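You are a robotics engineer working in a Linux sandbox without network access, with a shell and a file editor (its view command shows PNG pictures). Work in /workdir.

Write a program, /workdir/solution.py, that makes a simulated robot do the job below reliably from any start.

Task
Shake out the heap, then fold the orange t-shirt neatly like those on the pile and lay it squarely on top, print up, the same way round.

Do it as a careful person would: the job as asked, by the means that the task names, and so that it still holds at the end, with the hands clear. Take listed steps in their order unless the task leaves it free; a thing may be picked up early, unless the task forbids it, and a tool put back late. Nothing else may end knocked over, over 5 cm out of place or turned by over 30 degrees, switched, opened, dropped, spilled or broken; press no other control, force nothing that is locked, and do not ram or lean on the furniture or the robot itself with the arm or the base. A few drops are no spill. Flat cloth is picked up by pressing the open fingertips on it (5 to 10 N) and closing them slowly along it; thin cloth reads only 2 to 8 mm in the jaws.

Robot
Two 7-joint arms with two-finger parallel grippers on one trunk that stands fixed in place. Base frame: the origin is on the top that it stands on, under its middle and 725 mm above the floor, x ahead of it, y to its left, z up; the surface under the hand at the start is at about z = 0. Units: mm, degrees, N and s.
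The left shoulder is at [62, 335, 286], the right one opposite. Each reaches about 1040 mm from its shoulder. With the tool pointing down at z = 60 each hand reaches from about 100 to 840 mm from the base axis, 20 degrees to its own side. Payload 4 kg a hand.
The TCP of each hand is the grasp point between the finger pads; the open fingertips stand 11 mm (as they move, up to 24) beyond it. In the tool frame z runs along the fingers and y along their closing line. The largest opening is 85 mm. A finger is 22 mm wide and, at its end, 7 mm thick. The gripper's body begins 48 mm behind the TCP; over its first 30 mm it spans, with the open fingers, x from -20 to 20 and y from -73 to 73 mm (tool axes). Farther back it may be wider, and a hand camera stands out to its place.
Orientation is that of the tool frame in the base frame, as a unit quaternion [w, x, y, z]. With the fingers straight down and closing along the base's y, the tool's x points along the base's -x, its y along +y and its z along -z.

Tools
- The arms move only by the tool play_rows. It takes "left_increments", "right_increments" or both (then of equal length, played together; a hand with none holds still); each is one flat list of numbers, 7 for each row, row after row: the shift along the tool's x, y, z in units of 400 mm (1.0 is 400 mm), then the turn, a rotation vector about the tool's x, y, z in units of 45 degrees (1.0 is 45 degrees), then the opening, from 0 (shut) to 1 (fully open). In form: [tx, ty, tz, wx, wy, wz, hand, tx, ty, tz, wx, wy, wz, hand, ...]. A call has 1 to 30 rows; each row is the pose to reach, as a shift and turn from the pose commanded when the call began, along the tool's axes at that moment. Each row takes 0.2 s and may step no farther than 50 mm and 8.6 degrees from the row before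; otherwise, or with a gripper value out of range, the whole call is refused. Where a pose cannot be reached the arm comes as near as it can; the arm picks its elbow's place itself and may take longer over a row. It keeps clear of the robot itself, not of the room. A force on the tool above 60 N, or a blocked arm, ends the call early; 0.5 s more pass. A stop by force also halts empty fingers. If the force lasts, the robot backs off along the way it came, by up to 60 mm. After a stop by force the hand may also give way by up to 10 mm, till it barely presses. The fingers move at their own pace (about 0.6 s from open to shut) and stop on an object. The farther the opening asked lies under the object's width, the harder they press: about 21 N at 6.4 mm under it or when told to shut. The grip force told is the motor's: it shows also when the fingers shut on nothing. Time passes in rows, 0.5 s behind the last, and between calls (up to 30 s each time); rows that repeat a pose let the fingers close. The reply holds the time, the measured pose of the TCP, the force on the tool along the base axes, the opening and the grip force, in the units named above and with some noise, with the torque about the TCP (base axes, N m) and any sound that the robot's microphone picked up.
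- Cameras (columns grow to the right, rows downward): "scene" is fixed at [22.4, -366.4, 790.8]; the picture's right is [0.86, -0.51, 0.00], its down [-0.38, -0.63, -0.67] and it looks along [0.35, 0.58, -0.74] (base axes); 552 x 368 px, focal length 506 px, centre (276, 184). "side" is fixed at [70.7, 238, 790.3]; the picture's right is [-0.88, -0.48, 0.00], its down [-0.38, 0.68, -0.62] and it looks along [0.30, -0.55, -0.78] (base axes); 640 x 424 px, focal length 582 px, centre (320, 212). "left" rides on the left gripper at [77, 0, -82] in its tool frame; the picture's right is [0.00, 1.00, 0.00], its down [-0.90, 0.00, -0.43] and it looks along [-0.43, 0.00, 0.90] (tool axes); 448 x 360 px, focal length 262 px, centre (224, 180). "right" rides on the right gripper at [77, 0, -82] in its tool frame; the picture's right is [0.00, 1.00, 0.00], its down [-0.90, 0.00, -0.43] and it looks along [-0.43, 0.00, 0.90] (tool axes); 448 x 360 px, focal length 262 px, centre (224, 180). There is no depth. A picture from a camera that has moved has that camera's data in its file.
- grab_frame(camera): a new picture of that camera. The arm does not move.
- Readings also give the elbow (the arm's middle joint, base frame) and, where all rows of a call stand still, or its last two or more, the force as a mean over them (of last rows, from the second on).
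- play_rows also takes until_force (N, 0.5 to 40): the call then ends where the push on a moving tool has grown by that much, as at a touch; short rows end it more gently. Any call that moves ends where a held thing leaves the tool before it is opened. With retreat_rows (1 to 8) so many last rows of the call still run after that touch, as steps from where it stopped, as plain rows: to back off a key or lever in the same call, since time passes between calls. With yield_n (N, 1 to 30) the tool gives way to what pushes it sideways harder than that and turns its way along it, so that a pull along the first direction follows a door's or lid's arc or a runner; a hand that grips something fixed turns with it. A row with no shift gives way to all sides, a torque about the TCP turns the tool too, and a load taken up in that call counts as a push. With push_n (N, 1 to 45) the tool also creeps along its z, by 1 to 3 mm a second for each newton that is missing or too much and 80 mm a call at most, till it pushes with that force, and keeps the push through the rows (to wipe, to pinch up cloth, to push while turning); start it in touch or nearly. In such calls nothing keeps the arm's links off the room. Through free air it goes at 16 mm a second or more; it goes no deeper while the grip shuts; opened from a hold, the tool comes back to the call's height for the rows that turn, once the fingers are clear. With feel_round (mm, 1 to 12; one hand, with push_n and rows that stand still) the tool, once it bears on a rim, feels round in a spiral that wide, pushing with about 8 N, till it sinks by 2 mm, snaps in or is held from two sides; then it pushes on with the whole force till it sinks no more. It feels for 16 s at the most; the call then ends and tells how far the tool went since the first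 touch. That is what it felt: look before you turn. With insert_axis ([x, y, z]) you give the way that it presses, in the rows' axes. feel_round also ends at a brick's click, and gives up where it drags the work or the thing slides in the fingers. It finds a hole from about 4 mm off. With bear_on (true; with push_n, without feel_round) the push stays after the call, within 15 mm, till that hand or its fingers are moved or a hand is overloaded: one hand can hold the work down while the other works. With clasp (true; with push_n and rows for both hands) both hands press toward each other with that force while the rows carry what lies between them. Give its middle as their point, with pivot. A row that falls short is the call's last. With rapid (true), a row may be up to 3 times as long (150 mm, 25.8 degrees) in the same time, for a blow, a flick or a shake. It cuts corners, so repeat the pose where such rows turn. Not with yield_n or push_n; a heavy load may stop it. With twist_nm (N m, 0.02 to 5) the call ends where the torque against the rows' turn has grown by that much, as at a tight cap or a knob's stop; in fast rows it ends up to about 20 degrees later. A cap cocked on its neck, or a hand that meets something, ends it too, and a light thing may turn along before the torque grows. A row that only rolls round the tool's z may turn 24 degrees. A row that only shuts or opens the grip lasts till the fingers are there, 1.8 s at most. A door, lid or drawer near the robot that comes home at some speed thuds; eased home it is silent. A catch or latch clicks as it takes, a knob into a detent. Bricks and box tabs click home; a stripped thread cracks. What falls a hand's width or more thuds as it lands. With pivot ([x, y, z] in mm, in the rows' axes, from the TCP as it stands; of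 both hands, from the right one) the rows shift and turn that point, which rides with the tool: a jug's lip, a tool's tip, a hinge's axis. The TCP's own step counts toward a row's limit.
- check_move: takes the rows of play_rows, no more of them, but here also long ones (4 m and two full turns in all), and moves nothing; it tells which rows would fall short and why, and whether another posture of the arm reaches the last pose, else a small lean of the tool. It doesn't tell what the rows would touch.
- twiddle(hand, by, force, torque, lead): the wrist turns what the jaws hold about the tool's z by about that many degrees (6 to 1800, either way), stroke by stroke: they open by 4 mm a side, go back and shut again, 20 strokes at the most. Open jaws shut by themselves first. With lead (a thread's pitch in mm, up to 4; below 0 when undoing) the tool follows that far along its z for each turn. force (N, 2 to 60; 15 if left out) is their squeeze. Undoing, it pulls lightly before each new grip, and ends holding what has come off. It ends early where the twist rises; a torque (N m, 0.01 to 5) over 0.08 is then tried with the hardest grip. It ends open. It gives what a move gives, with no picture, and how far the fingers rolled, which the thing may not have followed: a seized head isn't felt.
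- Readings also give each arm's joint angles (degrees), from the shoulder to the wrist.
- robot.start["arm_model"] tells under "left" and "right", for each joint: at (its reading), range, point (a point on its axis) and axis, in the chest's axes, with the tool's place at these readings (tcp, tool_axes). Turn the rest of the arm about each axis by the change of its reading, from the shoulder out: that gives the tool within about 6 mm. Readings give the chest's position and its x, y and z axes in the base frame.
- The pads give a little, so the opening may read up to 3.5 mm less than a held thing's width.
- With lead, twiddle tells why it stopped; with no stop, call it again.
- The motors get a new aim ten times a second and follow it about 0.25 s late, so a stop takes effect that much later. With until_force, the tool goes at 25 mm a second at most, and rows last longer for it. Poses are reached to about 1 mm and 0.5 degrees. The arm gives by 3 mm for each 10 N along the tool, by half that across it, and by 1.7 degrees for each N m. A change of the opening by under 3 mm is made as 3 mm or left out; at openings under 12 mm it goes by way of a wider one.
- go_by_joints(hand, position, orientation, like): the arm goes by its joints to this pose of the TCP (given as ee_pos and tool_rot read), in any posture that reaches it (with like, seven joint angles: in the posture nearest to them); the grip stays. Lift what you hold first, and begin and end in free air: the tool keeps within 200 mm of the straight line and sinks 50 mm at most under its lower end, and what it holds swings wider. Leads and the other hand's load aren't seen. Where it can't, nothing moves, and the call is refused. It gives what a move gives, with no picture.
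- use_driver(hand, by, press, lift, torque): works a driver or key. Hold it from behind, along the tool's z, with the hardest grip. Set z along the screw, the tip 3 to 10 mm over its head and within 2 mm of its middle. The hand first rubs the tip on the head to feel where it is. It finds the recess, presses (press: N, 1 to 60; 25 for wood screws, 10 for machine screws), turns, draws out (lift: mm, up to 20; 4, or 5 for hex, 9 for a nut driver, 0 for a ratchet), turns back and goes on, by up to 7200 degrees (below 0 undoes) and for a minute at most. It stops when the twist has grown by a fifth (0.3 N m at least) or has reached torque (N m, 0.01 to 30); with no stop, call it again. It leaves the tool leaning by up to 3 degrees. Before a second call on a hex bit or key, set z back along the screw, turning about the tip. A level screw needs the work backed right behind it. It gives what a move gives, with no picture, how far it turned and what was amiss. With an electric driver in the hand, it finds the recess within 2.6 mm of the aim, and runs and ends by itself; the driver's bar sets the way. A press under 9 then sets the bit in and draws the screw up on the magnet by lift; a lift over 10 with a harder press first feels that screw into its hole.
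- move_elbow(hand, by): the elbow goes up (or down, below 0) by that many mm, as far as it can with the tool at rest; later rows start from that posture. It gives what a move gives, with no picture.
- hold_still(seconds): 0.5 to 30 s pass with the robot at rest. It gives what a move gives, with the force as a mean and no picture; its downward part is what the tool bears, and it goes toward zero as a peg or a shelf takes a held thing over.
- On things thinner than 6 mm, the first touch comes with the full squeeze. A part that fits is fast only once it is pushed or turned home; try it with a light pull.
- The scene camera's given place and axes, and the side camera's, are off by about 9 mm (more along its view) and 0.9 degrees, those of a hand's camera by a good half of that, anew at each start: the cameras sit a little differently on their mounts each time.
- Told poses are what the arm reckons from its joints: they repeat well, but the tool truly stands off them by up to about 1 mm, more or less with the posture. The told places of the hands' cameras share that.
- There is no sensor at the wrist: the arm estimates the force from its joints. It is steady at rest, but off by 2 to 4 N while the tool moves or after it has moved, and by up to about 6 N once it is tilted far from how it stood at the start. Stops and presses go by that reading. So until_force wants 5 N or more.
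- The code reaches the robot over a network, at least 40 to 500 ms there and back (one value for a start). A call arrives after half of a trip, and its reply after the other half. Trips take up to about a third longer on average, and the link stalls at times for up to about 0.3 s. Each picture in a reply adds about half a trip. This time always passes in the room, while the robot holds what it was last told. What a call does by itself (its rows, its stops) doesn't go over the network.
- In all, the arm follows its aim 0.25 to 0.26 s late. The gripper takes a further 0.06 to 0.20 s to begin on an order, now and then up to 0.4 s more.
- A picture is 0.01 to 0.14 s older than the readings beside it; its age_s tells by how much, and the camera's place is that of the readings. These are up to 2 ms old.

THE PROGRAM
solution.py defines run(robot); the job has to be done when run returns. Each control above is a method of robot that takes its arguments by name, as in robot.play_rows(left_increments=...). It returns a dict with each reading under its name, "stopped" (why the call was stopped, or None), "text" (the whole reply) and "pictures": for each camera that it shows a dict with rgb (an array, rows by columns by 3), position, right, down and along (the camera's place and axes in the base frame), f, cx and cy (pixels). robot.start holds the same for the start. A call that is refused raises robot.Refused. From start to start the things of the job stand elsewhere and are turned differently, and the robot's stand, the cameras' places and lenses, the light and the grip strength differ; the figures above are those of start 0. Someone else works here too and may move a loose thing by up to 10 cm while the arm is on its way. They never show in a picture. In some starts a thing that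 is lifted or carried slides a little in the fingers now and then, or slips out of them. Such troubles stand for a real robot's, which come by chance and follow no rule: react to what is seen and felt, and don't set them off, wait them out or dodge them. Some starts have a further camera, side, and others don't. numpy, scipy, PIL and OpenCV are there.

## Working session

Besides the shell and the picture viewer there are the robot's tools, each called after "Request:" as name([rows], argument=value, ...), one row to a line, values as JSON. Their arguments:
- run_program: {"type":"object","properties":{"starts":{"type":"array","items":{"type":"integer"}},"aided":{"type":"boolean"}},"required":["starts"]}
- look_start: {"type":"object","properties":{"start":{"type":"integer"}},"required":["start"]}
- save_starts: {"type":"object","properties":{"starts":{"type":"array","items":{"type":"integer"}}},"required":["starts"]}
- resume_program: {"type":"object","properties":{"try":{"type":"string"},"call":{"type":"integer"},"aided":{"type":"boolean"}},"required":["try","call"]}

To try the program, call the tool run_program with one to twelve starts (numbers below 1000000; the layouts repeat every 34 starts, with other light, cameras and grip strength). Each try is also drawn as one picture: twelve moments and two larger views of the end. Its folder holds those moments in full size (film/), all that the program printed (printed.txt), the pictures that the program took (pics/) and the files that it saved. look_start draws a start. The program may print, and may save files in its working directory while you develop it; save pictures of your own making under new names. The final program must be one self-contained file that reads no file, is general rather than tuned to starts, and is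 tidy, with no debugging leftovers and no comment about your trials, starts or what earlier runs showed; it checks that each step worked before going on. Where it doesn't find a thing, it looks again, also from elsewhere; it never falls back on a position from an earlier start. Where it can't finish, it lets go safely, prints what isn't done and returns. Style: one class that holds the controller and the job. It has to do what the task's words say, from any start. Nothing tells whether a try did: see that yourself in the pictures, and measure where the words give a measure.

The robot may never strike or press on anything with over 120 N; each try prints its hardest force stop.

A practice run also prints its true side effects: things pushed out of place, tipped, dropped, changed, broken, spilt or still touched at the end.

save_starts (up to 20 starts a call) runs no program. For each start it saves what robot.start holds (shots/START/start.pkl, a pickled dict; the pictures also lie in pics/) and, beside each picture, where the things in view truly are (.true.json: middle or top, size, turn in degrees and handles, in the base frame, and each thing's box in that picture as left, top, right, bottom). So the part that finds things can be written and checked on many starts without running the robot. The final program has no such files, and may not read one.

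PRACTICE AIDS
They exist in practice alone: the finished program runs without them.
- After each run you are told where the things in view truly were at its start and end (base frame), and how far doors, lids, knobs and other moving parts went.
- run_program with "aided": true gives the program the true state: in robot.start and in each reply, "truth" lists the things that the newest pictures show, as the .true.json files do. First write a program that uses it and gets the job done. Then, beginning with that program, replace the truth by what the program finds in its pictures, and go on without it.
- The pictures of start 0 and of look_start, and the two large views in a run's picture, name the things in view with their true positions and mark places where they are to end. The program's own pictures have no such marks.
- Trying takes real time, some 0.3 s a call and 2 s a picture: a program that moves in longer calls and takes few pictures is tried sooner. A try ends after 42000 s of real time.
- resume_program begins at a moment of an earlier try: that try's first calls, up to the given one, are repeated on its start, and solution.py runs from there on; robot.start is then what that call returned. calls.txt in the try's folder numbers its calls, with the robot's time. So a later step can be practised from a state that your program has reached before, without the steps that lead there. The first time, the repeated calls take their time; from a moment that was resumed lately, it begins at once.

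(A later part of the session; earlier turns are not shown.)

```bash
cd /workdir; sed -n 1,420p dev/main.py
```

```text
"""Shakes out a crumpled t-shirt, folds it like those on the pile and lays it on top of them.

Lengths are in mm and angles in degrees, in the base frame. A pose of a hand is
[x, y, z, yaw, lean x, lean y, opening], a way is a list of poses. A frame on the table is
(origin, heading), with y along the heading and x to the right of it; a shirt's frame has its
origin in the middle of the hem and heads for the collar.
"""
from itertools import permutations, product

import cv2
import numpy as np
from scipy import ndimage
from scipy.spatial.transform import Rotation

HANDS = ("left", "right")
SIDE = {"left": 1, "right": -1}
OPEN, AJAR = 85.0, 26.0
FINGERTIP = 24.0
UPPER_ARM, FOREARM, HAND = 421.0, 314.0, 309.5
CAMERA = np.array([77.0, 0.0, -82.0])
# Balls (x, y, z, radius) that cover the hand, in the tool frame; RADII adds those of the arm.
HAND_BALLS = np.array([
    [0, 0, -12, 14], [0, 46, -58, 24], [0, -46, -58, 24], [0, 0, -100, 42], [80, 0, -85, 28],
    [-45, 0, -125, 24], [48, 24, -175, 30], [48, -24, -175, 30], [0, 0, -170, 46],
    [0, 0, -240, 46], [0, 0, -310, 52]], float)
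RADII = np.r_[HAND_BALLS[:, 3], 45, 45, 55, 50, 50]
CLEARANCE = 22.0
SILL_FROM_END = 680.0
PILE_RIM = np.array([10.0, 13.0])
RAISED = np.array([0, 0, 70.0, 0, 0, 0, 0])

UNSEEN, OTHER, MAT, WOOD, CLOTH = range(5)
CELL = 2.5
GRID = np.stack(np.meshgrid(np.arange(-350, 950, CELL), np.arange(-950, 650, CELL), indexing="ij"), -1)

# The outline of half a t-shirt, in widths and lengths of the folded one.
PATTERN = np.array([(0, 0), (0.85, 0), (0.85, 1.12), (1.05, 1.12), (1.2, 1.42), (0.8, 1.7), (0.3, 1.88), (0, 1.88)])

# How a hand may stand during a gesture: least, most and best value and the cost of a degree off it, for
# the half turn of the hand, its yaw, and its pitch and lean at the pinch, aloft and at the release.
FOLDING = np.array([(0, 1, 0.5, 0), (-25, 25, 0, 0.15), (-35, 35, 0, 0.06), (-3, 2, 0, 0.5), (-50, 50, 0, 0.02),
                    (-40, 45, 5, 0.02), (-45, 45, 0, 0.05), (-25, 45, 30, 0.08)]).T
HANGING = np.array([(0, 1, 0.5, 0), (-25, 25, 0, 0.15), (-35, 35, 0, 0.06), (-3, 2, 0, 0.5), (-60, 60, 0, 0.03),
                    (-65, 65, 0, 0.02), (-45, 45, 0, 0.04), (-45, 45, 20, 0.04)]).T
CARRYING = np.array([(0, 1, 0.5, 0), (-20, 20, 0, 0.15), (-30, 30, 0, 0.1), (-3, 2, 0, 0.5), (-80, 80, 0, 0.015),
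                     (-70, 70, 10, 0.015), (-55, 55, 0, 0.05), (-45, 55, 25, 0.06)]).T

CUFF_INSET, CUFF_SPAN, CUFF_DRAG = 24, 420, 50
HEM_DRAG, DIP = 55, 290
INSET, FOLD_LIFT, OVERSHOOT, EDGE_TIP, PRESS = 26, 0.9, 10, 3, 8
HEM_WIDTH, SHOULDER_WIDTH = 0.9, 0.9
HALF_INSET, HALF_TIP, LONGER, ROLL = 28, 6, 0, False
CARRY_INSET, CARRY_TIP, CARRY_DRAG, CARRY_LANDING, CARRY_TAUT, CARRY_IN = 30, 10, 45, 16, 4, 4


def unit(angle):
    return np.stack([np.cos(np.radians(angle)), np.sin(np.radians(angle))], -1)


def bearing(v):
    return np.degrees(np.arctan2(v[..., 1], v[..., 0]))


def wrap(angle):
    return (angle + 180) % 360 - 180


def left_of(v):
    return np.stack([-v[..., 1], v[..., 0]], -1)


def norm(v):
    return np.sqrt((v * v).sum(-1))


def over(x):
    return np.maximum(x, 0)


def dear(want):
    """What a want of margin costs."""
    return want + want ** 2 / 12


def acos(x):
    return np.degrees(np.arccos(np.clip(x, -1, 1)))


def world(frame, points):
    return frame[0] + np.asarray(points) @ unit(frame[1] + np.array([-90, 0]))


def local(frame, points):
    return (points - frame[0]) @ unit(frame[1] + np.array([-90, 0])).T


def lookup(chart, points):
    index = np.clip(np.round((points - GRID[0, 0]) / CELL).astype(int), 0, np.array(chart.shape) - 1)
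    return chart[index[..., 0], index[..., 1]]


def attitude(poses):
    """The tool's axes at these poses, as the columns of rotation matrices."""
    flat = poses.reshape(-1, 7)
    zero = np.zeros(len(flat))
    lean = Rotation.from_rotvec(np.c_[-flat[:, 5], flat[:, 4], zero], degrees=True)
    yaw = Rotation.from_rotvec(np.c_[zero, zero, flat[:, 3]], degrees=True)
    return ((lean * yaw).as_matrix() * [-1, 1, -1]).reshape(*poses.shape[:-1], 3, 3)


def as_pose(place, axes, opening):
    lean = unit(bearing(-axes[:, 2])) * acos(-axes[2, 2])
    upright = Rotation.from_rotvec([lean[1], -lean[0], 0], degrees=True).apply(-axes[:, 0])
    return np.r_[place, bearing(upright), lean, opening]


def drawn_back(poses, by):
    """These poses, moved back along the fingers."""
    poses = np.array(poses, float)
    poses[..., :3] -= by * attitude(poses)[..., 2]
    return poses


def gesture(path, tilts):
    """Ways of a hand, one for each row of tilts, whose fingertips follow a path, with approach and retreat.

    The path's rows are x, y, z, the bearing of the closing line, the stage (0 at the pinch,
    1 aloft, 2 at the release), the opening and by how much the outer finger is tipped down.
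    """
    closing = unit(path[:, 3])
    blend = over(1 - np.abs(path[:, 4] - np.arange(3)[:, None]))
    ways = np.zeros((len(tilts), len(path), 7))
    ways[..., :3], ways[..., 6] = path[:, :3], path[:, 5]
    ways[..., 3] = path[:, 3] + 90 + 180 * np.round(tilts[:, :1]) + tilts[:, 1:2]
    pitch, lean = tilts[:, 2::2] @ blend, tilts[:, 3::2] @ blend - path[:, 6]
    ways[..., 4:6] = pitch[..., None] * left_of(closing) + lean[..., None] * closing
    ways = drawn_back(ways, FINGERTIP)
    before, after = drawn_back(ways[:, :1], 45), drawn_back(ways[:, -1:], 40)
    after[..., 6] = AJAR
    return np.concatenate([before + RAISED, before, ways, after, after + RAISED], 1)


def between(ways, step, turn):
    """These ways with poses put in, so that all move together in steps no longer than those given."""
    legs = np.diff(ways, axis=-2)
    lean, yaw = norm(legs[..., 4:6]), np.abs(legs[..., 3])
    need = np.maximum(norm(legs[..., :3]) / step, (np.hypot(yaw, lean) + 0.3 * np.minimum(yaw, lean)) / turn)
    counts = np.ceil(need.max(tuple(range(need.ndim - 1)))).clip(1).astype(int)
    poses = [ways[..., k, :] + legs[..., k, :] * (i + 1) / n for k, n in enumerate(counts) for i in range(n)]
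    return np.stack([ways[..., 0, :]] + poses, -2)


def classify(picture):
    """What each pixel shows, told by its colour."""
    rgb = cv2.GaussianBlur(picture["rgb"].astype(np.float32) / 255, (0, 0), 0.9)
    light, red, yellow = cv2.split(cv2.cvtColor(rgb, cv2.COLOR_RGB2Lab))
    warmth = np.hypot(red, yellow) / (light + 16)
    cloth = (red > np.interp(light, [20, 40, 60, 70, 78, 85], [10.5, 14.5, 17.5, 15.5, 11.5, 7])) & (yellow > red)
    if (cloth & (red > 20)).any():
        # Where sunlight saturates the red channel, only the other two tell the cloth from wood.
        spread = rgb[..., 1] - rgb[..., 2]
        glaring = spread > max(0.87 * np.percentile(spread[cloth & (red > 20)], 90), 0.24)
        cloth = np.where((rgb[..., 0] > 0.95) & (light > 78), glaring, cloth)
    mat = (red < -3) & (red < -0.3 * yellow) & (light > 12) & (light < 80)
    wood = (warmth > 0.15) & (yellow > 8) & ~cloth & ~mat
    if wood.any():
        wood &= warmth > 0.65 * np.percentile(warmth[wood], 70)
    return np.select([cloth, mat, wood], [CLOTH, MAT, WOOD], OTHER).astype(np.uint8)


def flatten(picture, height, image=None):
    """What the picture (or an image made of it) shows at each cell of the grid, taken to lie at this height."""
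    ray = np.dstack([GRID, np.full(GRID.shape[:2], height)]) - picture["position"]
    scale = picture["f"] / np.maximum(ray @ picture["along"], 1.0)
    column = ray @ picture["right"] * scale + picture["cx"] - 0.5
    row = ray @ picture["down"] * scale + picture["cy"] - 0.5
    image = classify(picture) if image is None else image
    return cv2.remap(image, column.astype(np.float32), row.astype(np.float32), cv2.INTER_NEAREST)


def mosaic(pictures, height):
    """One chart of several pictures; each cell comes from the steepest view that isn't hidden."""
    charts = np.array([flatten(p, height) for p in pictures])
    doubt = np.array([norm(GRID - np.array(p["position"][:2])) for p in pictures])
    doubt += 2000 * (charts == OTHER) + 4000 * (charts == UNSEEN)
    return np.take_along_axis(charts, doubt.argmin(0)[None], 0)[0]


def patches(mask, least_area):
    """The connected parts of a mask, with their holes filled, the largest first."""
    labels, _ = ndimage.label(ndimage.binary_opening(mask, iterations=2))
    areas = np.bincount(labels.ravel())[1:] * CELL ** 2
    return [ndimage.binary_fill_holes(labels == k + 1) for k in np.argsort(-areas) if areas[k] > least_area]


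def cut_off(chart, patch):
    return (chart[ndimage.binary_dilation(patch, iterations=3)] == UNSEEN).any()


def print_on(chart, patch):
    """The points of the print on this patch of cloth, or None."""
    found = patches(patch & (chart != CLOTH) & (chart != WOOD), 2500)
    return GRID[found[0]] if found else None


class ShirtFolder:
    """Drives both arms, reads the cameras and does the job."""

    def __init__(self, robot):
        self.robot, self.now = robot, robot.start
        chest, axes = np.array(self.now["chest position"]), np.array(self.now["chest axes"])
        self.arm, self.shoulder = {}, {}
        for hand in HANDS:
            model = self.now["arm_model"][hand]
            axis, point = np.array(model["axis"]) @ axes, np.array(model["point"]) @ axes + chest
            axis /= norm(axis)[:, None]
            self.arm[hand] = dict(
                at=np.array(model["at"]), range=np.array(model["range"]), point=point, axis=axis,
                cross=np.cross(np.eye(3), axis[:, None]), tcp=np.array(model["tcp"]) @ axes + chest,
                tool=(np.array(model["tool_axes"]) @ axes).T)
            self.shoulder[hand] = np.r_[point[0, :2], point[1, 2]]
        self.opening = {hand: OPEN for hand in HANDS}
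        self.random = np.random.default_rng(0)
        self.wall = self.space = self.mat = None
        self.sill = -np.inf
        self.things = np.full(GRID.shape[:2], 1000.0)
        self.pile = self.pile_size = self.pile_top = self.pile_print = None
        self.cloth, self.print_up = None, False
        self.good_tilts = {}
        self.squint = {hand: np.zeros(2) for hand in HANDS}

    # ---- readings

    def joints(self, hand):
        return np.array(self.now[hand + "_joint angles"], float)

    def rotation(self, hand):
        return Rotation.from_quat(np.roll(self.now[hand + "_tool_rot"], -1))

    def pose(self, hand):
        return as_pose(self.now[hand + "_ee_pos"], self.rotation(hand).as_matrix(), self.opening[hand])

    def holds(self, hands):
        return all(self.now[hand + "_grip_width"] > 0.5 for hand in hands)

    def picture(self, hand):
        picture = self.robot.grab_frame(camera=hand)["pictures"][hand]
        return dict(picture, cx=picture["cx"] + self.squint[hand][0], cy=picture["cy"] + self.squint[hand][1])

    # ---- the model of the arms

    def chain(self, hand, q):
        """The tool's place and axes, and each joint's point and axis, at the joint angles q."""
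        arm = self.arm[hand]
        turns = np.moveaxis(np.radians(q - arm["at"]), -1, 0)[..., None, None]
        rot, shift = np.broadcast_to(np.eye(3), q.shape[:-1] + (3, 3)), np.zeros(3)
        points, axes = [], []
        for point, axis, cross, turn in zip(arm["point"], arm["axis"], arm["cross"], turns):
            points.append(rot @ point + shift)
            axes.append(rot @ axis)
            rot = rot @ (np.eye(3) + np.sin(turn) * cross + (1 - np.cos(turn)) * (cross @ cross))
            shift = points[-1] - rot @ point
        return rot @ arm["tcp"] + shift, rot @ arm["tool"], np.stack(points, -2), np.stack(axes, -2)

    def follow(self, hand, q, place, goal):
        """The joint angles nearest to q that bring the tool to a pose close by."""
        for _ in range(2):
            tcp, tool, points, axes = self.chain(hand, q)
            error = np.concatenate([(place - tcp) / 1000, np.cross(tool, goal, axis=-2).sum(-1) / 2], -1)
            effect = np.concatenate([np.cross(axes, (tcp[..., None, :] - points) / 1000), axes], -1)
            step = effect @ np.linalg.solve(np.swapaxes(effect, -1, -2) @ effect + 1e-4 * np.eye(6), error[..., None])
            q = q + np.clip(np.degrees(step[..., 0]), -30, 30)
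        return q

    def solve(self, hand, poses):
        """The joint angles for these poses with the elbow up."""
        goal = attitude(poses)
        wrist = poses[..., :3] - HAND * goal[..., 2] - self.shoulder[hand]
        far = np.clip(norm(wrist), 200, UPPER_ARM + FOREARM - 5)
        q = np.zeros(poses.shape)
        q[..., 0] = -SIDE[hand] * bearing(wrist)
        q[..., 1] = acos(wrist[..., 2] / norm(wrist))
        q[..., 1] -= acos((UPPER_ARM ** 2 + far ** 2 - FOREARM ** 2) / (2 * UPPER_ARM * far))
        q[..., 3] = 180 - acos((UPPER_ARM ** 2 + FOREARM ** 2 - far ** 2) / (2 * UPPER_ARM * FOREARM))
        rest = np.swapaxes(self.chain(hand, q)[1], -1, -2) @ goal
        q[..., 4] = SIDE[hand] * bearing(-rest[..., :2, 2])
        q[..., 5] = acos(rest[..., 2, 2])
        q[..., 6] = -SIDE[hand] * bearing(rest[..., 2, :2])
        return self.follow(hand, q, poses[..., :3], goal)

    def track(self, hand, q, ways):
        """The joint angles along these ways, as the arm takes them from q."""
        goals, angles = attitude(ways), []
        for k in range(ways.shape[-2]):
            q = self.follow(hand, q, ways[..., k, :3], goals[..., k, :, :])
            angles.append(q)
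        return np.stack(angles, -2)

    def balls(self, hand, q):
        tcp, tool, points, _ = self.chain(hand, q)
        elbow, wrist = points[..., 3, :], points[..., 5, :]
        links = [wrist + (elbow - wrist) * t for t in (1 / 3, 2 / 3, 1)]
        links += [elbow + (self.shoulder[hand] - elbow) * t for t in (1 / 3, 2 / 3)]
        gripper = tcp[..., None, :] + HAND_BALLS[:, :3] @ np.swapaxes(tool, -1, -2)
        return np.concatenate([gripper, np.stack(links, -2)], -2)

    def room(self, hand, balls):
        """How far an arm's balls keep from the wall and its sill, the robot's stand and the table's things."""
        x, y, z = np.moveaxis(balls, -1, 0)
        along, wall = np.moveaxis(-local(self.wall, balls[..., :2]), -1, 0)
        sill = np.sqrt(over(wall - 62) ** 2 + over(np.abs(z - 185) - 20) ** 2 + over(self.sill - along) ** 2)
        foot = np.sqrt(over(np.abs(x + 25) - 65) ** 2 + y ** 2 + over(z - 100) ** 2) - 32
        mast = np.hypot(np.hypot(x + 0.3 * over(z - 110), y), over(z - 900)) - 22
        gap = np.minimum.reduce([wall, sill, foot, mast]) - RADII
        for side, shoulder in self.shoulder.items():
            n = len(HAND_BALLS) if side == hand else len(RADII)
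            base = np.hypot(norm(balls[..., :n, :2] - shoulder[:2]), over(z[..., :n] - shoulder[2]))
            gap[..., :n] = np.minimum(gap[..., :n], base - 55 - RADII[:n])
        below = np.minimum(z, np.hypot(lookup(self.things, balls[..., :2]), over(z - 45))) + 15 - RADII
        return np.minimum(gap.min(-1), below[..., 1:].min(-1))

    @staticmethod
    def apart(a, b):
        square = (a * a).sum(-1)[..., :, None] + (b * b).sum(-1)[..., None, :] - 2 * a @ np.swapaxes(b, -1, -2)
        return (np.sqrt(over(square)) - RADII[:, None] - RADII).min((-1, -2))

    def ease(self, hand, q):
        """The least margin of each posture, in clearance or its worth in joint travel, and its balls."""
        low, high = self.arm[hand]["range"].T
        balls = self.balls(hand, q)
        travel = np.minimum(q - low, high - q) * [3, 3, 3, 7, 3, 4, 3]
        margins = [travel.min(-1), 2 * (q[..., 3] - 12), 14 + np.abs(q[..., 5])]
        return np.minimum.reduce(margins + [self.room(hand, balls)]), balls

    # ---- planning

    def rate(self, hand, ways, bias):
        """The best of these ways for one arm: their numbers, want of margin, cost and balls."""
        count = ways.shape[1]
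        timed = between(np.dstack([ways, np.tile(np.arange(count), (len(ways), 1))]), 120, 30)
        poses = timed[..., :7]
        q = self.track(hand, self.solve(hand, ways[:, 0]), poses)
        ease, balls = self.ease(hand, q)
        miss = norm(self.chain(hand, q)[0] - poses[..., :3]).max(1)
        jump = np.abs(np.diff(q, axis=1)).max((1, 2), initial=0)
        want = np.maximum.reduce([over(CLEARANCE - ease.min(1)), miss - 3, (jump - 55) / 2])
        cost = dear(want) + bias + 0.03 * over(50 - ease.min(1))
        best = np.argsort(cost)[:50]
        moments = np.arange(0, count - 0.9, 0.5)
        shares = np.array([np.interp(moments, timed[0, :, 7], one) for one in np.eye(poses.shape[1])])
        return best, want[best], cost[best], np.einsum("wpbx,pm->wmbx", balls[best], shares, optimize=True)

    def rests(self, hand):
        """Places where a hand may wait while the other works."""
        poses = np.array([np.r_[self.shoulder[hand][:2] + far * unit(angle), 360, angle + 180, 0, 0, OPEN]
                          for far in (300, 420) for angle in range(-120, 121, 20)])
        return poses[:, None], 0.02 * np.abs(self.solve(hand, poses) - self.joints(hand)).max(1)

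    def pair(self, left, right):
        """Of two arms' rated ways, the pair that fits best: its cost, want of margin and the ways' numbers."""
        alone = left[2][:, None] + right[2]
        best = (np.inf,)
        for chunk in np.array_split(np.argsort(alone, axis=None), alone.size // 60 + 1)[:12]:
            i, j = np.unravel_index(chunk, alone.shape)
            if alone[i[0], j[0]] >= best[0]:
                break
            clash = over(CLEARANCE - self.apart(left[3][i], right[3][j]).min(-1))
            cost = alone[i, j] + dear(clash)
            k = cost.argmin()
            want = max(left[1][i[k]], right[1][j[k]], clash[k])
            best = min(best, (cost[k], want, left[0][i[k]], right[0][j[k]]))
        return best

    def choose(self, options):
        """From (ways, bias) for one hand or both, the ways that fit best together; an idle hand gets a rest."""
        options = {hand: options.get(hand) or self.rests(hand) for hand in HANDS}
        numbers = self.pair(*(self.rate(hand, *options[hand]) for hand in HANDS))[2:]
        return {hand: options[hand][0][k] for hand, k in zip(HANDS, numbers)}

    def fit(self, paths, style, rounds, enough=0):
        """Searches the hands' tilts for these paths (hand -> path): gives the cost, want of margin and ways."""
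        least, most, best, weight = style
        tilts, ways, rated = {}, {}, {}
        known = {hand: self.good_tilts.setdefault((hand, style.tobytes()), []) for hand in paths}
        for hand in HANDS:
            if hand in paths:
                fresh = best + (self.random.uniform(least, most, (64, 8)) - best) * self.random.uniform(0.3, 1, (64, 1))
                tilts[hand] = np.array(known[hand][-24:] + list(fresh))[:64]
            else:
                ways[hand], bias = self.rests(hand)
                rated[hand] = self.rate(hand, ways[hand], bias)
        for k in range(rounds):
            for hand, path in paths.items():
                ways[hand] = gesture(path, tilts[hand])
                rated[hand] = self.rate(hand, ways[hand], np.abs(tilts[hand] - best) @ weight)
            cost, want, *numbers = self.pair(rated["left"], rated["right"])
            if want < enough or want > 110 - 20 * min(k, 3) or k == rounds - 1:
                break
            for hand in paths:
                parents = tilts[hand][np.r_[[numbers[HANDS.index(hand)]] * 40, np.repeat(rated[hand][0][:8], 3)]]
                change = self.random.normal(0, 0.25 * 0.75 ** k, parents.shape) * (self.random.random(parents.shape) < 0.5)
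                change[0] = 0
                tilts[hand] = np.clip(parents + change * (most - least), least, most)
        if want < CLEARANCE:
            for hand in paths:
                known[hand].append(tilts[hand][numbers[HANDS.index(hand)]])
        return cost, want, {hand: ways[hand][k] for hand, k in zip(HANDS, numbers)}

    def share(self, paths, style, rough=False):
        """Gives one or two paths to the hands that do them best: the cost, want of margin, ways and hands."""
        orders = sorted(permutations(HANDS, len(paths)), key=lambda hands: sum(
            norm(path[:, :2] - self.shoulder[hand][:2]).mean() for hand, path in zip(hands, paths)))
        best = (np.inf,)
        for k, hands in enumerate(orders * (1 if rough else 12)):
            found = self.fit(dict(zip(hands, paths)), style, *((4, 2) if rough else (8,)))
            best = min(best, (*found, hands), key=lambda item: item[0])
            if best[1] < (8 if rough else k - 3):
                break
        return best
```

```bash
cd /workdir; sed -n 420,800p dev/main.py
```

```text
    def margin(self, tracks):
        """The least margin while the arms go through these joint angles; near its ends a way may be as tight as they."""
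        found = {hand: self.ease(hand, track) for hand, track in tracks.items()}
        done = {hand: np.r_[0, np.cumsum(norm(np.diff(track, axis=0)))] for hand, track in tracks.items()}
        gaps = [(self.apart(found["left"][1], found["right"][1]), done["left"] + done["right"])]
        for hand in HANDS:
            gaps += [(found[hand][0], done[hand]), (found[hand][1][:, 0, 2] - 135, done[hand])]
        return min(np.min(gap + np.maximum(over(CLEARANCE - gap[0]) * over(1 - gone / 90),
                                           over(CLEARANCE - gap[-1]) * over(1 - (gone[-1] - gone) / 90))) for gap, gone in gaps)

    def route_margin(self, route):
        tracks = {hand: self.joints(hand)[None] for hand in HANDS}
        for leg in route:
            tracks = {hand: np.r_[track, np.linspace(track[-1], leg.get(hand, track[-1]), 20)] for hand, track in tracks.items()}
        return self.margin(tracks)

    def route(self, ends, detour):
        """Legs (hand -> joint angles) that lead to these postures through free air."""
        plain = [[ends]] + [[{hand: ends[hand]} for hand in order] for order in permutations(ends)]
        best, margin = None, -np.inf
        for attempt in range(3 * detour, 600):
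            route = list(plain[attempt % len(plain)])
            for hand in list(self.random.permutation(list(ends)))[:(attempt >= 3) + (attempt % 120 >= 60)]:
                via = self.joints(hand) + (ends[hand] - self.joints(hand)) * self.random.uniform(0.1, 0.9)
                lift, bend = self.random.uniform(-12, 30), self.random.uniform(70, 115)
                via[:6] = via[0] + self.random.uniform(-50, 40), lift, 0, bend, 0, min(180 - lift - bend, 100)
                last = [hand in leg for leg in route].index(True)
                route.insert(self.random.integers(last + 1), {str(hand): via})
            found = self.route_margin(route)
            if found > margin:
                best, margin = route, found
            if margin > 16:
                break
        if margin < 0:
            raise RuntimeError("the arms find no clear way")
        return best

    # ---- moving

    def play(self, rows, **options):
        """Plays up to 30 poses for each hand in one call; tells whether nothing stopped it."""
        increments = {}
        for hand, poses in rows.items():
            back = self.rotation(hand).inv()
            shift = back.apply(poses[:, :3] - self.pose(hand)[:3]) / 400
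            turn = (back * Rotation.from_matrix(attitude(poses))).as_rotvec(degrees=True) / 45
            increments[hand + "_increments"] = np.c_[shift, turn, np.clip(poses[:, 6] / OPEN, 0, 1)].ravel().tolist()
            self.opening[hand] = poses[-1, 6]
        self.now = self.robot.play_rows(**increments, **options)
        return not self.now["stopped"]

    def from_here(self, ways, step, turn):
        full = np.array([[self.pose(hand), *way] for hand, way in ways.items()])
        full[:, :, 3] = np.unwrap(full[:, :, 3], period=360)
        return between(full, step, turn)[:, 1:]

    def move(self, ways, step=42, **options):
        """Takes the hands along these ways; tells whether nothing stopped them."""
        while True:
            rows = self.from_here(ways, step, 7.8)
            if not self.play(dict(zip(ways, rows[:, :30])), **options):
                return False
            if rows.shape[1] <= 30:
                return True
            ways = dict(zip(ways, rows[:, 30:]))

    def swing(self, hand, q):
        """Goes by the joints to this posture; tells whether the robot would."""
        place, axes = self.chain(hand, q)[:2]
        turn = np.roll(Rotation.from_matrix(axes).as_quat(), 1)
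        try:
            self.now = self.robot.go_by_joints(hand=hand, position=place.tolist(), orientation=turn.tolist(), like=q.tolist())
        except self.robot.Refused:
            return False
        return not self.now["stopped"]

    def glide(self, leg, openings):
        """Takes the arms straight through their joints' angles to these postures; tells whether they got there."""
        here = {hand: self.joints(hand) for hand in HANDS}
        count = 1
        for hand, q in leg.items():
            places, axes = self.chain(hand, np.linspace(here[hand], q, 25))[:2]
            turns = Rotation.from_matrix(axes[1:] @ np.swapaxes(axes[:-1], 1, 2)).magnitude()
            count = max(count, int(24 * max(norm(np.diff(places, axis=0)).max() / 40, np.degrees(turns).max() / 7.2)) + 1)
        ways = {}
        for hand, q in leg.items():
            places, axes = self.chain(hand, np.linspace(here[hand], q, count + 1))[:2]
            ways[hand] = np.array([as_pose(place, tool, openings[hand]) for place, tool in zip(places, axes)])
        tracks = {hand: self.track(hand, q, ways[hand]) if hand in leg else np.tile(q, (count + 1, 1)) for hand, q in here.items()}
        near = all(np.abs(tracks[hand][-1] - q).max() < 35 for hand, q in leg.items())
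        if near and self.margin(tracks) > min(self.route_margin([leg]) - 3, 10):
            return self.move({hand: way[1:] for hand, way in ways.items()}, step=46)
        order = max(permutations(leg), key=lambda hands: self.route_margin([{hand: leg[hand]} for hand in hands]))
        clear = len(leg) == 1 or self.route_margin([{hand: leg[hand]} for hand in order]) > 10
        return clear and all(self.swing(hand, leg[hand]) for hand in order)

    def travel(self, plan):
        """Brings the empty hands, elbows up, to where their ways begin."""
        ends = {hand: self.solve(hand, way[0]) for hand, way in plan.items()}
        openings = {hand: way[0, 6] for hand, way in plan.items()}
        for attempt in range(4):
            if all(self.glide(leg, openings) for leg in self.route(ends, attempt > 0)):
                break
        else:
            raise RuntimeError("the arms can't get to where they are needed")
        for hand, q in ends.items():
            if np.abs(self.joints(hand) - q).max() > 10:
                self.swing(hand, q)
        if any(self.opening[hand] != openings[hand] for hand in plan):
            self.move({hand: way[:1] for hand, way in plan.items()})

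    # ---- seeing

    def views(self, hand, target, height, leans=(0, 10, 20, 32, 45)):
        """Poses from which the hand's camera looks down on the target, and their bias."""
        yaw, lean = np.array(list(product(range(0, 360, 15), leans))).T
        poses = np.c_[np.zeros((len(yaw), 3)), yaw, unit(yaw) * lean[:, None], np.full(len(yaw), OPEN)]
        axes = attitude(poses)
        ray = axes @ [-0.33, 0, 0.944]
        poses[:, :3] = target + ray * height / ray[:, 2:] - axes @ CAMERA
        effort = np.abs(self.solve(hand, poses) - self.joints(hand)).max(1)
        return poses[:, None], 0.03 * effort + 0.2 * np.abs(lean - 20)

    def look_at(self, targets, height):
        """Pictures of these points (hand -> x, y, z) from above."""
        options = {}
        for hand, target in targets.items():
            ways, bias = zip(*(self.views(hand, target, height * share) for share in (1, 0.85)))
            options[hand] = np.concatenate(ways), np.r_[bias[0], bias[1] + 3]
        self.travel(self.choose(options))
        return [self.picture(hand) for hand in targets]

    def find_wall(self, pictures):
        """The wall's foot is the longest line at which the wooden top ends."""
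        points, facing = [], []
        for picture in pictures:
            chart = flatten(picture, 0)
            wood, other = (cv2.blur((chart == kind).astype(np.float32), (13, 13)) for kind in (WOOD, OTHER))
            edge = (wood > 0.4) & (other > 0.4)
            points.append(GRID[edge])
            facing.append(bearing(np.stack(np.gradient(other - wood), -1)[edge]))
        points, facing = np.concatenate(points), np.concatenate(facing)
        best = (300, None, None)
        for angle in range(-90, 91):
            edge = points[np.abs(wrap(facing - angle)) < 20]
            far = edge @ unit(angle)
            votes = np.convolve(np.bincount((far[far > 150] // 5).astype(int), minlength=3), [1, 2, 1], "same")
            if votes.max() > best[0]:
                best = (votes.max(), angle, edge[np.abs(far - 5 * votes.argmax() - 2.5) < 12])
        _, angle, edge = best
        if angle is not None:
            self.wall = (edge.mean(0), angle - np.degrees(np.polyfit(edge @ unit(angle + 90), edge @ unit(angle), 1)[0]))

    def survey(self):
        """Finds the wall, the heap and the pile, and charts where there is room for the shirt."""
        first = self.now["pictures"]
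        pictures = [first[hand] for hand in HANDS]
        self.find_wall(pictures)
        if self.wall is None:
            self.find_wall(first.values())
        if self.wall is None:
            raise RuntimeError("the table's far edge isn't to be seen")
        spots = np.array([[(340, 60), (290, -440)], [(420, -120), (120, -600)], [(300, 300), (480, -480)], [(120, 560), (-60, -560)]], float)
        spots -= over(local(self.wall, spots)[..., 1:] + 260) * unit(self.wall[1])
        looks = [dict(zip(HANDS, pair)) for pair in spots]
        for _ in range(len(looks) + 2):
            if not looks:
                break
            pictures += self.look_at({hand: np.r_[spot, 0] for hand, spot in looks.pop(0).items()}, 540)
            chart = mosaic(pictures[2:], 25)
            found = [(patch, print_on(chart, patch)) for patch in patches(chart == CLOTH, 12000)]
            found.sort(key=lambda item: 0 if item[1] is None else -len(item[1]))
            if len(found) > 1 and found[0][1] is not None:
                self.find_wall(pictures)
                self.cloth = GRID[found[1][0]]
                self.chart_table(pictures + self.study_pile(GRID[found[0][0]].mean(0)))
                return
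            middles = [GRID[patch].mean(0) for patch, _ in found if cut_off(chart, patch)]
            looks[:0] = [{self.carrier(middle): middle} for middle in middles[:1]]
        raise RuntimeError("the heap and the pile aren't both to be seen")

    def calibrate(self, hand, middle):
        """Finds how far the hand's camera squints: seen from one spot, turned about, the cloth must keep its place."""
        toward = unit(bearing(self.shoulder[hand][:2] - middle))
        views = [self.views(hand, np.r_[middle + aside * toward, 0], 410, [19]) for aside in (40, 90, 140)]
        ways = np.concatenate([np.concatenate([np.roll(poses, k * sense, 0) for k in range(0, 11, 2)], 1)
                               for poses, _ in views for sense in (-1, 1)])
        ways[..., 3] = np.unwrap(ways[..., 3], period=360)
        plan = self.choose({hand: (ways, np.concatenate([np.tile(bias + k, 2) for k, (_, bias) in enumerate(views)]))})
        self.travel(plan)
        pictures = [self.picture(hand)]
        self.move({hand: plan[hand][1:]})
        pictures.append(self.picture(hand))
        near = norm(GRID - pictures[0]["position"][:2]) < 320
        first, second = (near * np.select([chart == MAT, chart > MAT], [1, -1]) for chart in (flatten(p, 8) for p in pictures))
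        shifts = np.array(list(product(range(-13, 14), repeat=2)))
        misfit = np.array([(np.roll(first, shift, (0, 1)) * second < 0).sum() for shift in shifts])
        shift = CELL * shifts[misfit <= misfit.min() + 0.04 * np.ptp(misfit)].mean(0)
        if misfit.min() < 0.4 * misfit.mean():
            effects = [np.array([p["right"][:2], p["down"][:2]]).T * p["position"][2] / p["f"] for p in pictures]
            self.squint[hand] += np.linalg.lstsq(effects[1] - effects[0], shift, rcond=0.1)[0]

    def carrier(self, point):
        return min(HANDS, key=lambda hand: norm(point - self.shoulder[hand][:2]))

    def printed_patch(self, picture, height, near):
        """The points of the printed cloth nearest to a place and those of its print, or None."""
        chart = flatten(picture, height)
        cloth = ndimage.binary_closing(chart == CLOTH, iterations=2)
        found = [(patch, print_on(chart, patch)) for patch in patches(cloth, 12000)]
        found = [item for item in found if item[1] is not None]
        if not found:
            return None
        patch, printed = min(found, key=lambda item: norm(item[1].mean(0) - near))
        # A sunlit board has the cloth's hue, but is paler.
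        depth = flatten(picture, height, cv2.cvtColor(cv2.GaussianBlur(picture["rgb"], (0, 0), 0.9), cv2.COLOR_RGB2HSV)[..., 1])
        deep = depth > 0.85 * np.percentile(depth[ndimage.binary_erosion(patch, iterations=6) & (chart == CLOTH)], 25)
        return GRID[(patches(ndimage.binary_closing(patch & deep), 12000) + [patch])[0]], printed

    def study_pile(self, near):
        """Measures the pile from straight above, its height by the print's parallax; gives the pictures."""
        hand = self.carrier(near)
        for attempt in range(4):
            ways, bias = self.views(hand, np.r_[near, 50], 370 + 40 * attempt)
            aside = np.pad(unit(ways[..., 3] + 90) * 110, ((0, 0), (0, 0), (0, 5)))
            ways = np.concatenate([np.concatenate([ways + sign * aside, ways], 1) for sign in (-1, 1)])
            plan = self.choose({hand: (ways, np.tile(bias, 2))})
            self.travel(plan)
            pictures = [self.picture(hand)]
            self.move({hand: plan[hand][1:]})
            pictures.append(self.picture(hand))
            seen = [self.printed_patch(picture, 0, near) for picture in pictures]
            if any(item is None for item in seen):
                continue
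            base = np.array(pictures[0]["position"][:2]) - pictures[1]["position"][:2]
            parallax = (seen[1][1].mean(0) - seen[0][1].mean(0)) @ base / (base @ base)
            self.pile_top = pictures[1]["position"][2] * parallax / (1 + parallax)
            points, printed = self.printed_patch(pictures[1], self.pile_top, near) or seen[1]
            centre, size, angle = cv2.minAreaRect(points.astype(np.float32))
            heading = angle + 90 * (size[1] > size[0])
            heading += 180 * ((printed.mean(0) - centre) @ unit(heading) > 0)
            self.pile, self.pile_size, self.pile_print = (np.array(centre), heading), np.sort(size) + PILE_RIM, printed
            if norm(near - centre) < 50 and self.pile_top > 5 and len(points) * CELL ** 2 > 0.8 * np.prod(size):
                return pictures
            near = np.array(centre)
        raise RuntimeError("the pile can't be made out")

    def feel_pile(self):
        """Measures the pile's height with a light touch."""
        hand = self.carrier(self.pile[0])
        ways = np.array([[np.r_[self.pile[0], self.pile_top + rise, yaw, 0, 0, AJAR] for rise in (130, 65, -10)] for yaw in range(0, 360, 20)])
        plan = self.choose({hand: (ways, 0.03 * np.abs(self.solve(hand, ways[:, 0]) - self.joints(hand)).max(1))})
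        self.travel(plan)
        self.move({hand: plan[hand][1:2]})
        if self.move({hand: plan[hand][2:]}, step=3, until_force=6):
            raise RuntimeError("the pile isn't where it was seen")
        height = self.pose(hand)[2] - FINGERTIP + 2
        self.move({hand: plan[hand][:1]})
        return height

    def off_pile(self, points):
        return norm(over(np.abs(local(self.pile, points)) - self.pile_size / 2))

    def chart_table(self, pictures):
        """Charts the free top: the mat, the bare wood between it and the wall, and where the heap lies."""
        charts = np.array([flatten(picture, 0) for picture in pictures])
        green = GRID[patches((charts == MAT).any(0), 0)[0]]
        corners = local(self.wall, green)
        hull = cv2.convexHull(np.round((world(self.wall, np.r_[corners, corners * [1, 0]]) - GRID[0, 0]) / CELL).astype(np.int32))
        table = cv2.fillConvexPoly(np.zeros(GRID.shape[:2], np.uint8), hull[..., ::-1].copy(), 1) > 0
        strip = local(self.wall, GRID)[..., 1] > np.percentile(corners[:, 1], 98) - 10
        free = np.isin(charts, (MAT, CLOTH)).any(0) | (charts == WOOD).any(0) & strip
        free = ndimage.binary_closing(free, np.ones((3, 3)), iterations=4) & (self.off_pile(GRID) > 20) & table
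        self.space = CELL * (ndimage.distance_transform_edt(free) - ndimage.distance_transform_edt(~free))
        self.things = CELL * ndimage.distance_transform_edt(free | ~ndimage.binary_erosion(table, iterations=8))
        self.sill = SILL_FROM_END - np.percentile(corners[:, 0], 99.8)
        self.mat = table & ~strip & (self.off_pile(GRID) > 50)

    def see_shirt(self, expected, height=6):
        """Looks at where the shirt should lie and takes its outline; looks again if it isn't all in view."""
        for attempt in range(4):
            middle = expected.mean(0)
            shift = np.array([0, 130.0])
            targets = {hand: np.r_[middle + SIDE[hand] * shift, 0] for hand in HANDS}
            chart = mosaic(self.look_at(targets, 470 + 30 * attempt), height)
            found = patches(((chart == CLOTH) | (chart == WOOD) & self.mat) & (self.off_pile(GRID) > 15), 12000)
            if found:
                patch = min(found, key=lambda part: norm(GRID[part].mean(0) - middle))
                expected = self.cloth = GRID[patch]
                self.print_up = print_on(chart, patch) is not None
                if not cut_off(chart, patch):
                    return
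        raise RuntimeError("the shirt isn't to be seen")

    def find_hem(self):
        """The frame of a straight edge as long as a hem, with two square corners, and its half length; or None."""
        width = self.pile_size[0]
        best = (0.86, None)
        for heading in range(0, 360, 2):
            x, y = local((np.zeros(2), heading), self.cloth).T
            edge = np.percentile(y, 0.5)
            near = y < edge + 0.7 * width
            low, high = np.percentile(x[near], (1, 99))
            fill = near.sum() * CELL ** 2 / ((high - low) * 0.7 * width) - 0.05 * abs(high - low - 1.66 * width) / width
            if 1.4 * width < high - low < 1.9 * width and fill > best[0]:
                best = (fill, ((world((0, heading), [(low + high) / 2, edge]), heading), (high - low) / 1.96))
        return best[1]

    def sections(self, frame, levels):
        """Where the shirt begins and ends in x at these values of y."""
        x, y = local(frame, self.cloth).T
        cuts = [x[np.abs(y - level) < 5] for level in levels]
        return np.array([(cut.min(), cut.max()) if len(cut) else (0, 0) for cut in cuts])

    def align(self, frame):
        """The frame set on the middle line of the shirt as it lies, and the shirt's length."""
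        y = local(frame, self.cloth)[:, 1]
        levels = y.min() + np.ptp(y) * np.array([0.12, 0.2, 0.3, 0.4, 0.5, 0.88, 0.9, 0.92])
        slope, offset = np.polyfit(levels, self.sections(frame, levels).mean(1), 1)
        frame = (world(frame, [offset, 0]), frame[1] - np.degrees(np.arctan(slope)))
        low, high = np.percentile(local(frame, self.cloth)[:, 1], (0.7, 99.95))
        return (world(frame, [0, low]), frame[1]), high - low

    def collar_shows(self, frame, length):
        return np.ptp(self.sections(frame, [length - 12])) < 1.15 * self.pile_size[0]

    def lies_flat(self, frame, length, slack):
        """Tells whether the shirt has its full length and width, and a straight hem."""
        cuts = self.sections(frame, length * np.array([0.1, 0.2, 0.3, 0.4, 0.47, 0.75, 0.82])) / self.pile_size[0]
        x, y = local(frame, self.cloth).T
        hem = [y[np.abs(x - at) < 8].min(initial=100) for at in self.pile_size[0] * np.linspace(-0.65, 0.65, 7)]
        wide = np.abs(cuts).min() > 0.74 and np.abs(cuts[:5]).max() < 0.95 + slack / 200
        return wide and length > 1.79 * self.pile_size[1] - slack and np.ptp(hem) < 24 + slack / 2

    def corners(self, frame, margin=8):
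        """Where to pinch the left and the right corner of the cloth's end that is farthest behind this frame."""
        x, y = local(frame, self.cloth).T
        near = y < y.min() + 75
        places = np.percentile(x[near], (2, 98)) + [margin, -margin]
        return np.array([(at, y[np.abs(x - at) < 6].min()) for at in places])

    # ---- the paths of the fingertips

    @staticmethod
    def laid_out(frame, rows):
        """Rows of a path, given in a frame, in the base frame; what they leave out at the end is zero."""
        rows = np.array([np.r_[row, np.zeros(7 - len(row))] for row in rows])
        rows[:, :2], rows[:, 3] = world(frame, rows[:, :2]), rows[:, 3] + frame[1]
        return rows

    @staticmethod
    def edge_grip(edge, inset, tip):
        """The first row of a path that pinches an edge from behind, with the outer finger just off the cloth."""
        return edge[0], edge[1] + inset / 2 - 8, 9 + (inset / 2 + 12) * np.sin(np.radians(tip)), 0, 0, inset + 10, tip

    @staticmethod
    def joined(pick, lay):
        """One path of two, with the least turn between them."""
        lay[:, 3] = pick[-1, 3] + wrap(lay[:, 3] - pick[-1, 3])
        return np.r_[pick, lay]

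    def shake_paths(self, tips, inset, hang, frame):
        """Two tips of the cloth (left, right) are lifted and drawn apart; the hem comes down on the frame's origin."""
        heap = (tips.mean(0), bearing(tips[0] - tips[1]) + 90)
        near, far = min(norm(tips[0] - tips[1]) / 2 - inset, CUFF_SPAN / 2), CUFF_SPAN / 2
        paths = []
        for side in (1, -1):
            x = side * (norm(tips[0] - tips[1]) / 2 - inset)
            pick = self.laid_out(heap, [(x, 0, 9, 0, 0, 44), (x, 0, 120, 0, 0.4)])
            paths.append(self.joined(pick, self.laid_out(frame, [
                (side * near, 70, 410, 0, 1), (side * far, 70, 410, 0, 1), (side * far, -20 - CUFF_DRAG, hang, 0, 1),
                (side * far, 0.4 * hang - CUFF_DRAG / 2, 0.58 * hang, 0, 1.5), (side * far, hang - 10, 10, 0, 2)])))
        return paths

    def relay_paths(self, hem, edges, inset, frame, flip):
        """The hem is lifted at two edges (x, y); the shirt is laid on the frame, its collar first."""
        length = PATTERN[-1, 1] * self.pile_size[1]
        top, turn = length + HEM_DRAG, 180 * flip
        rows = [(top - 25, length + 10, 1), (top - 5, length - 25, 1), ((top + 20) / 2, length / 2 - 10, 1.4), (inset, 7, 2)]
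        if not flip:
```

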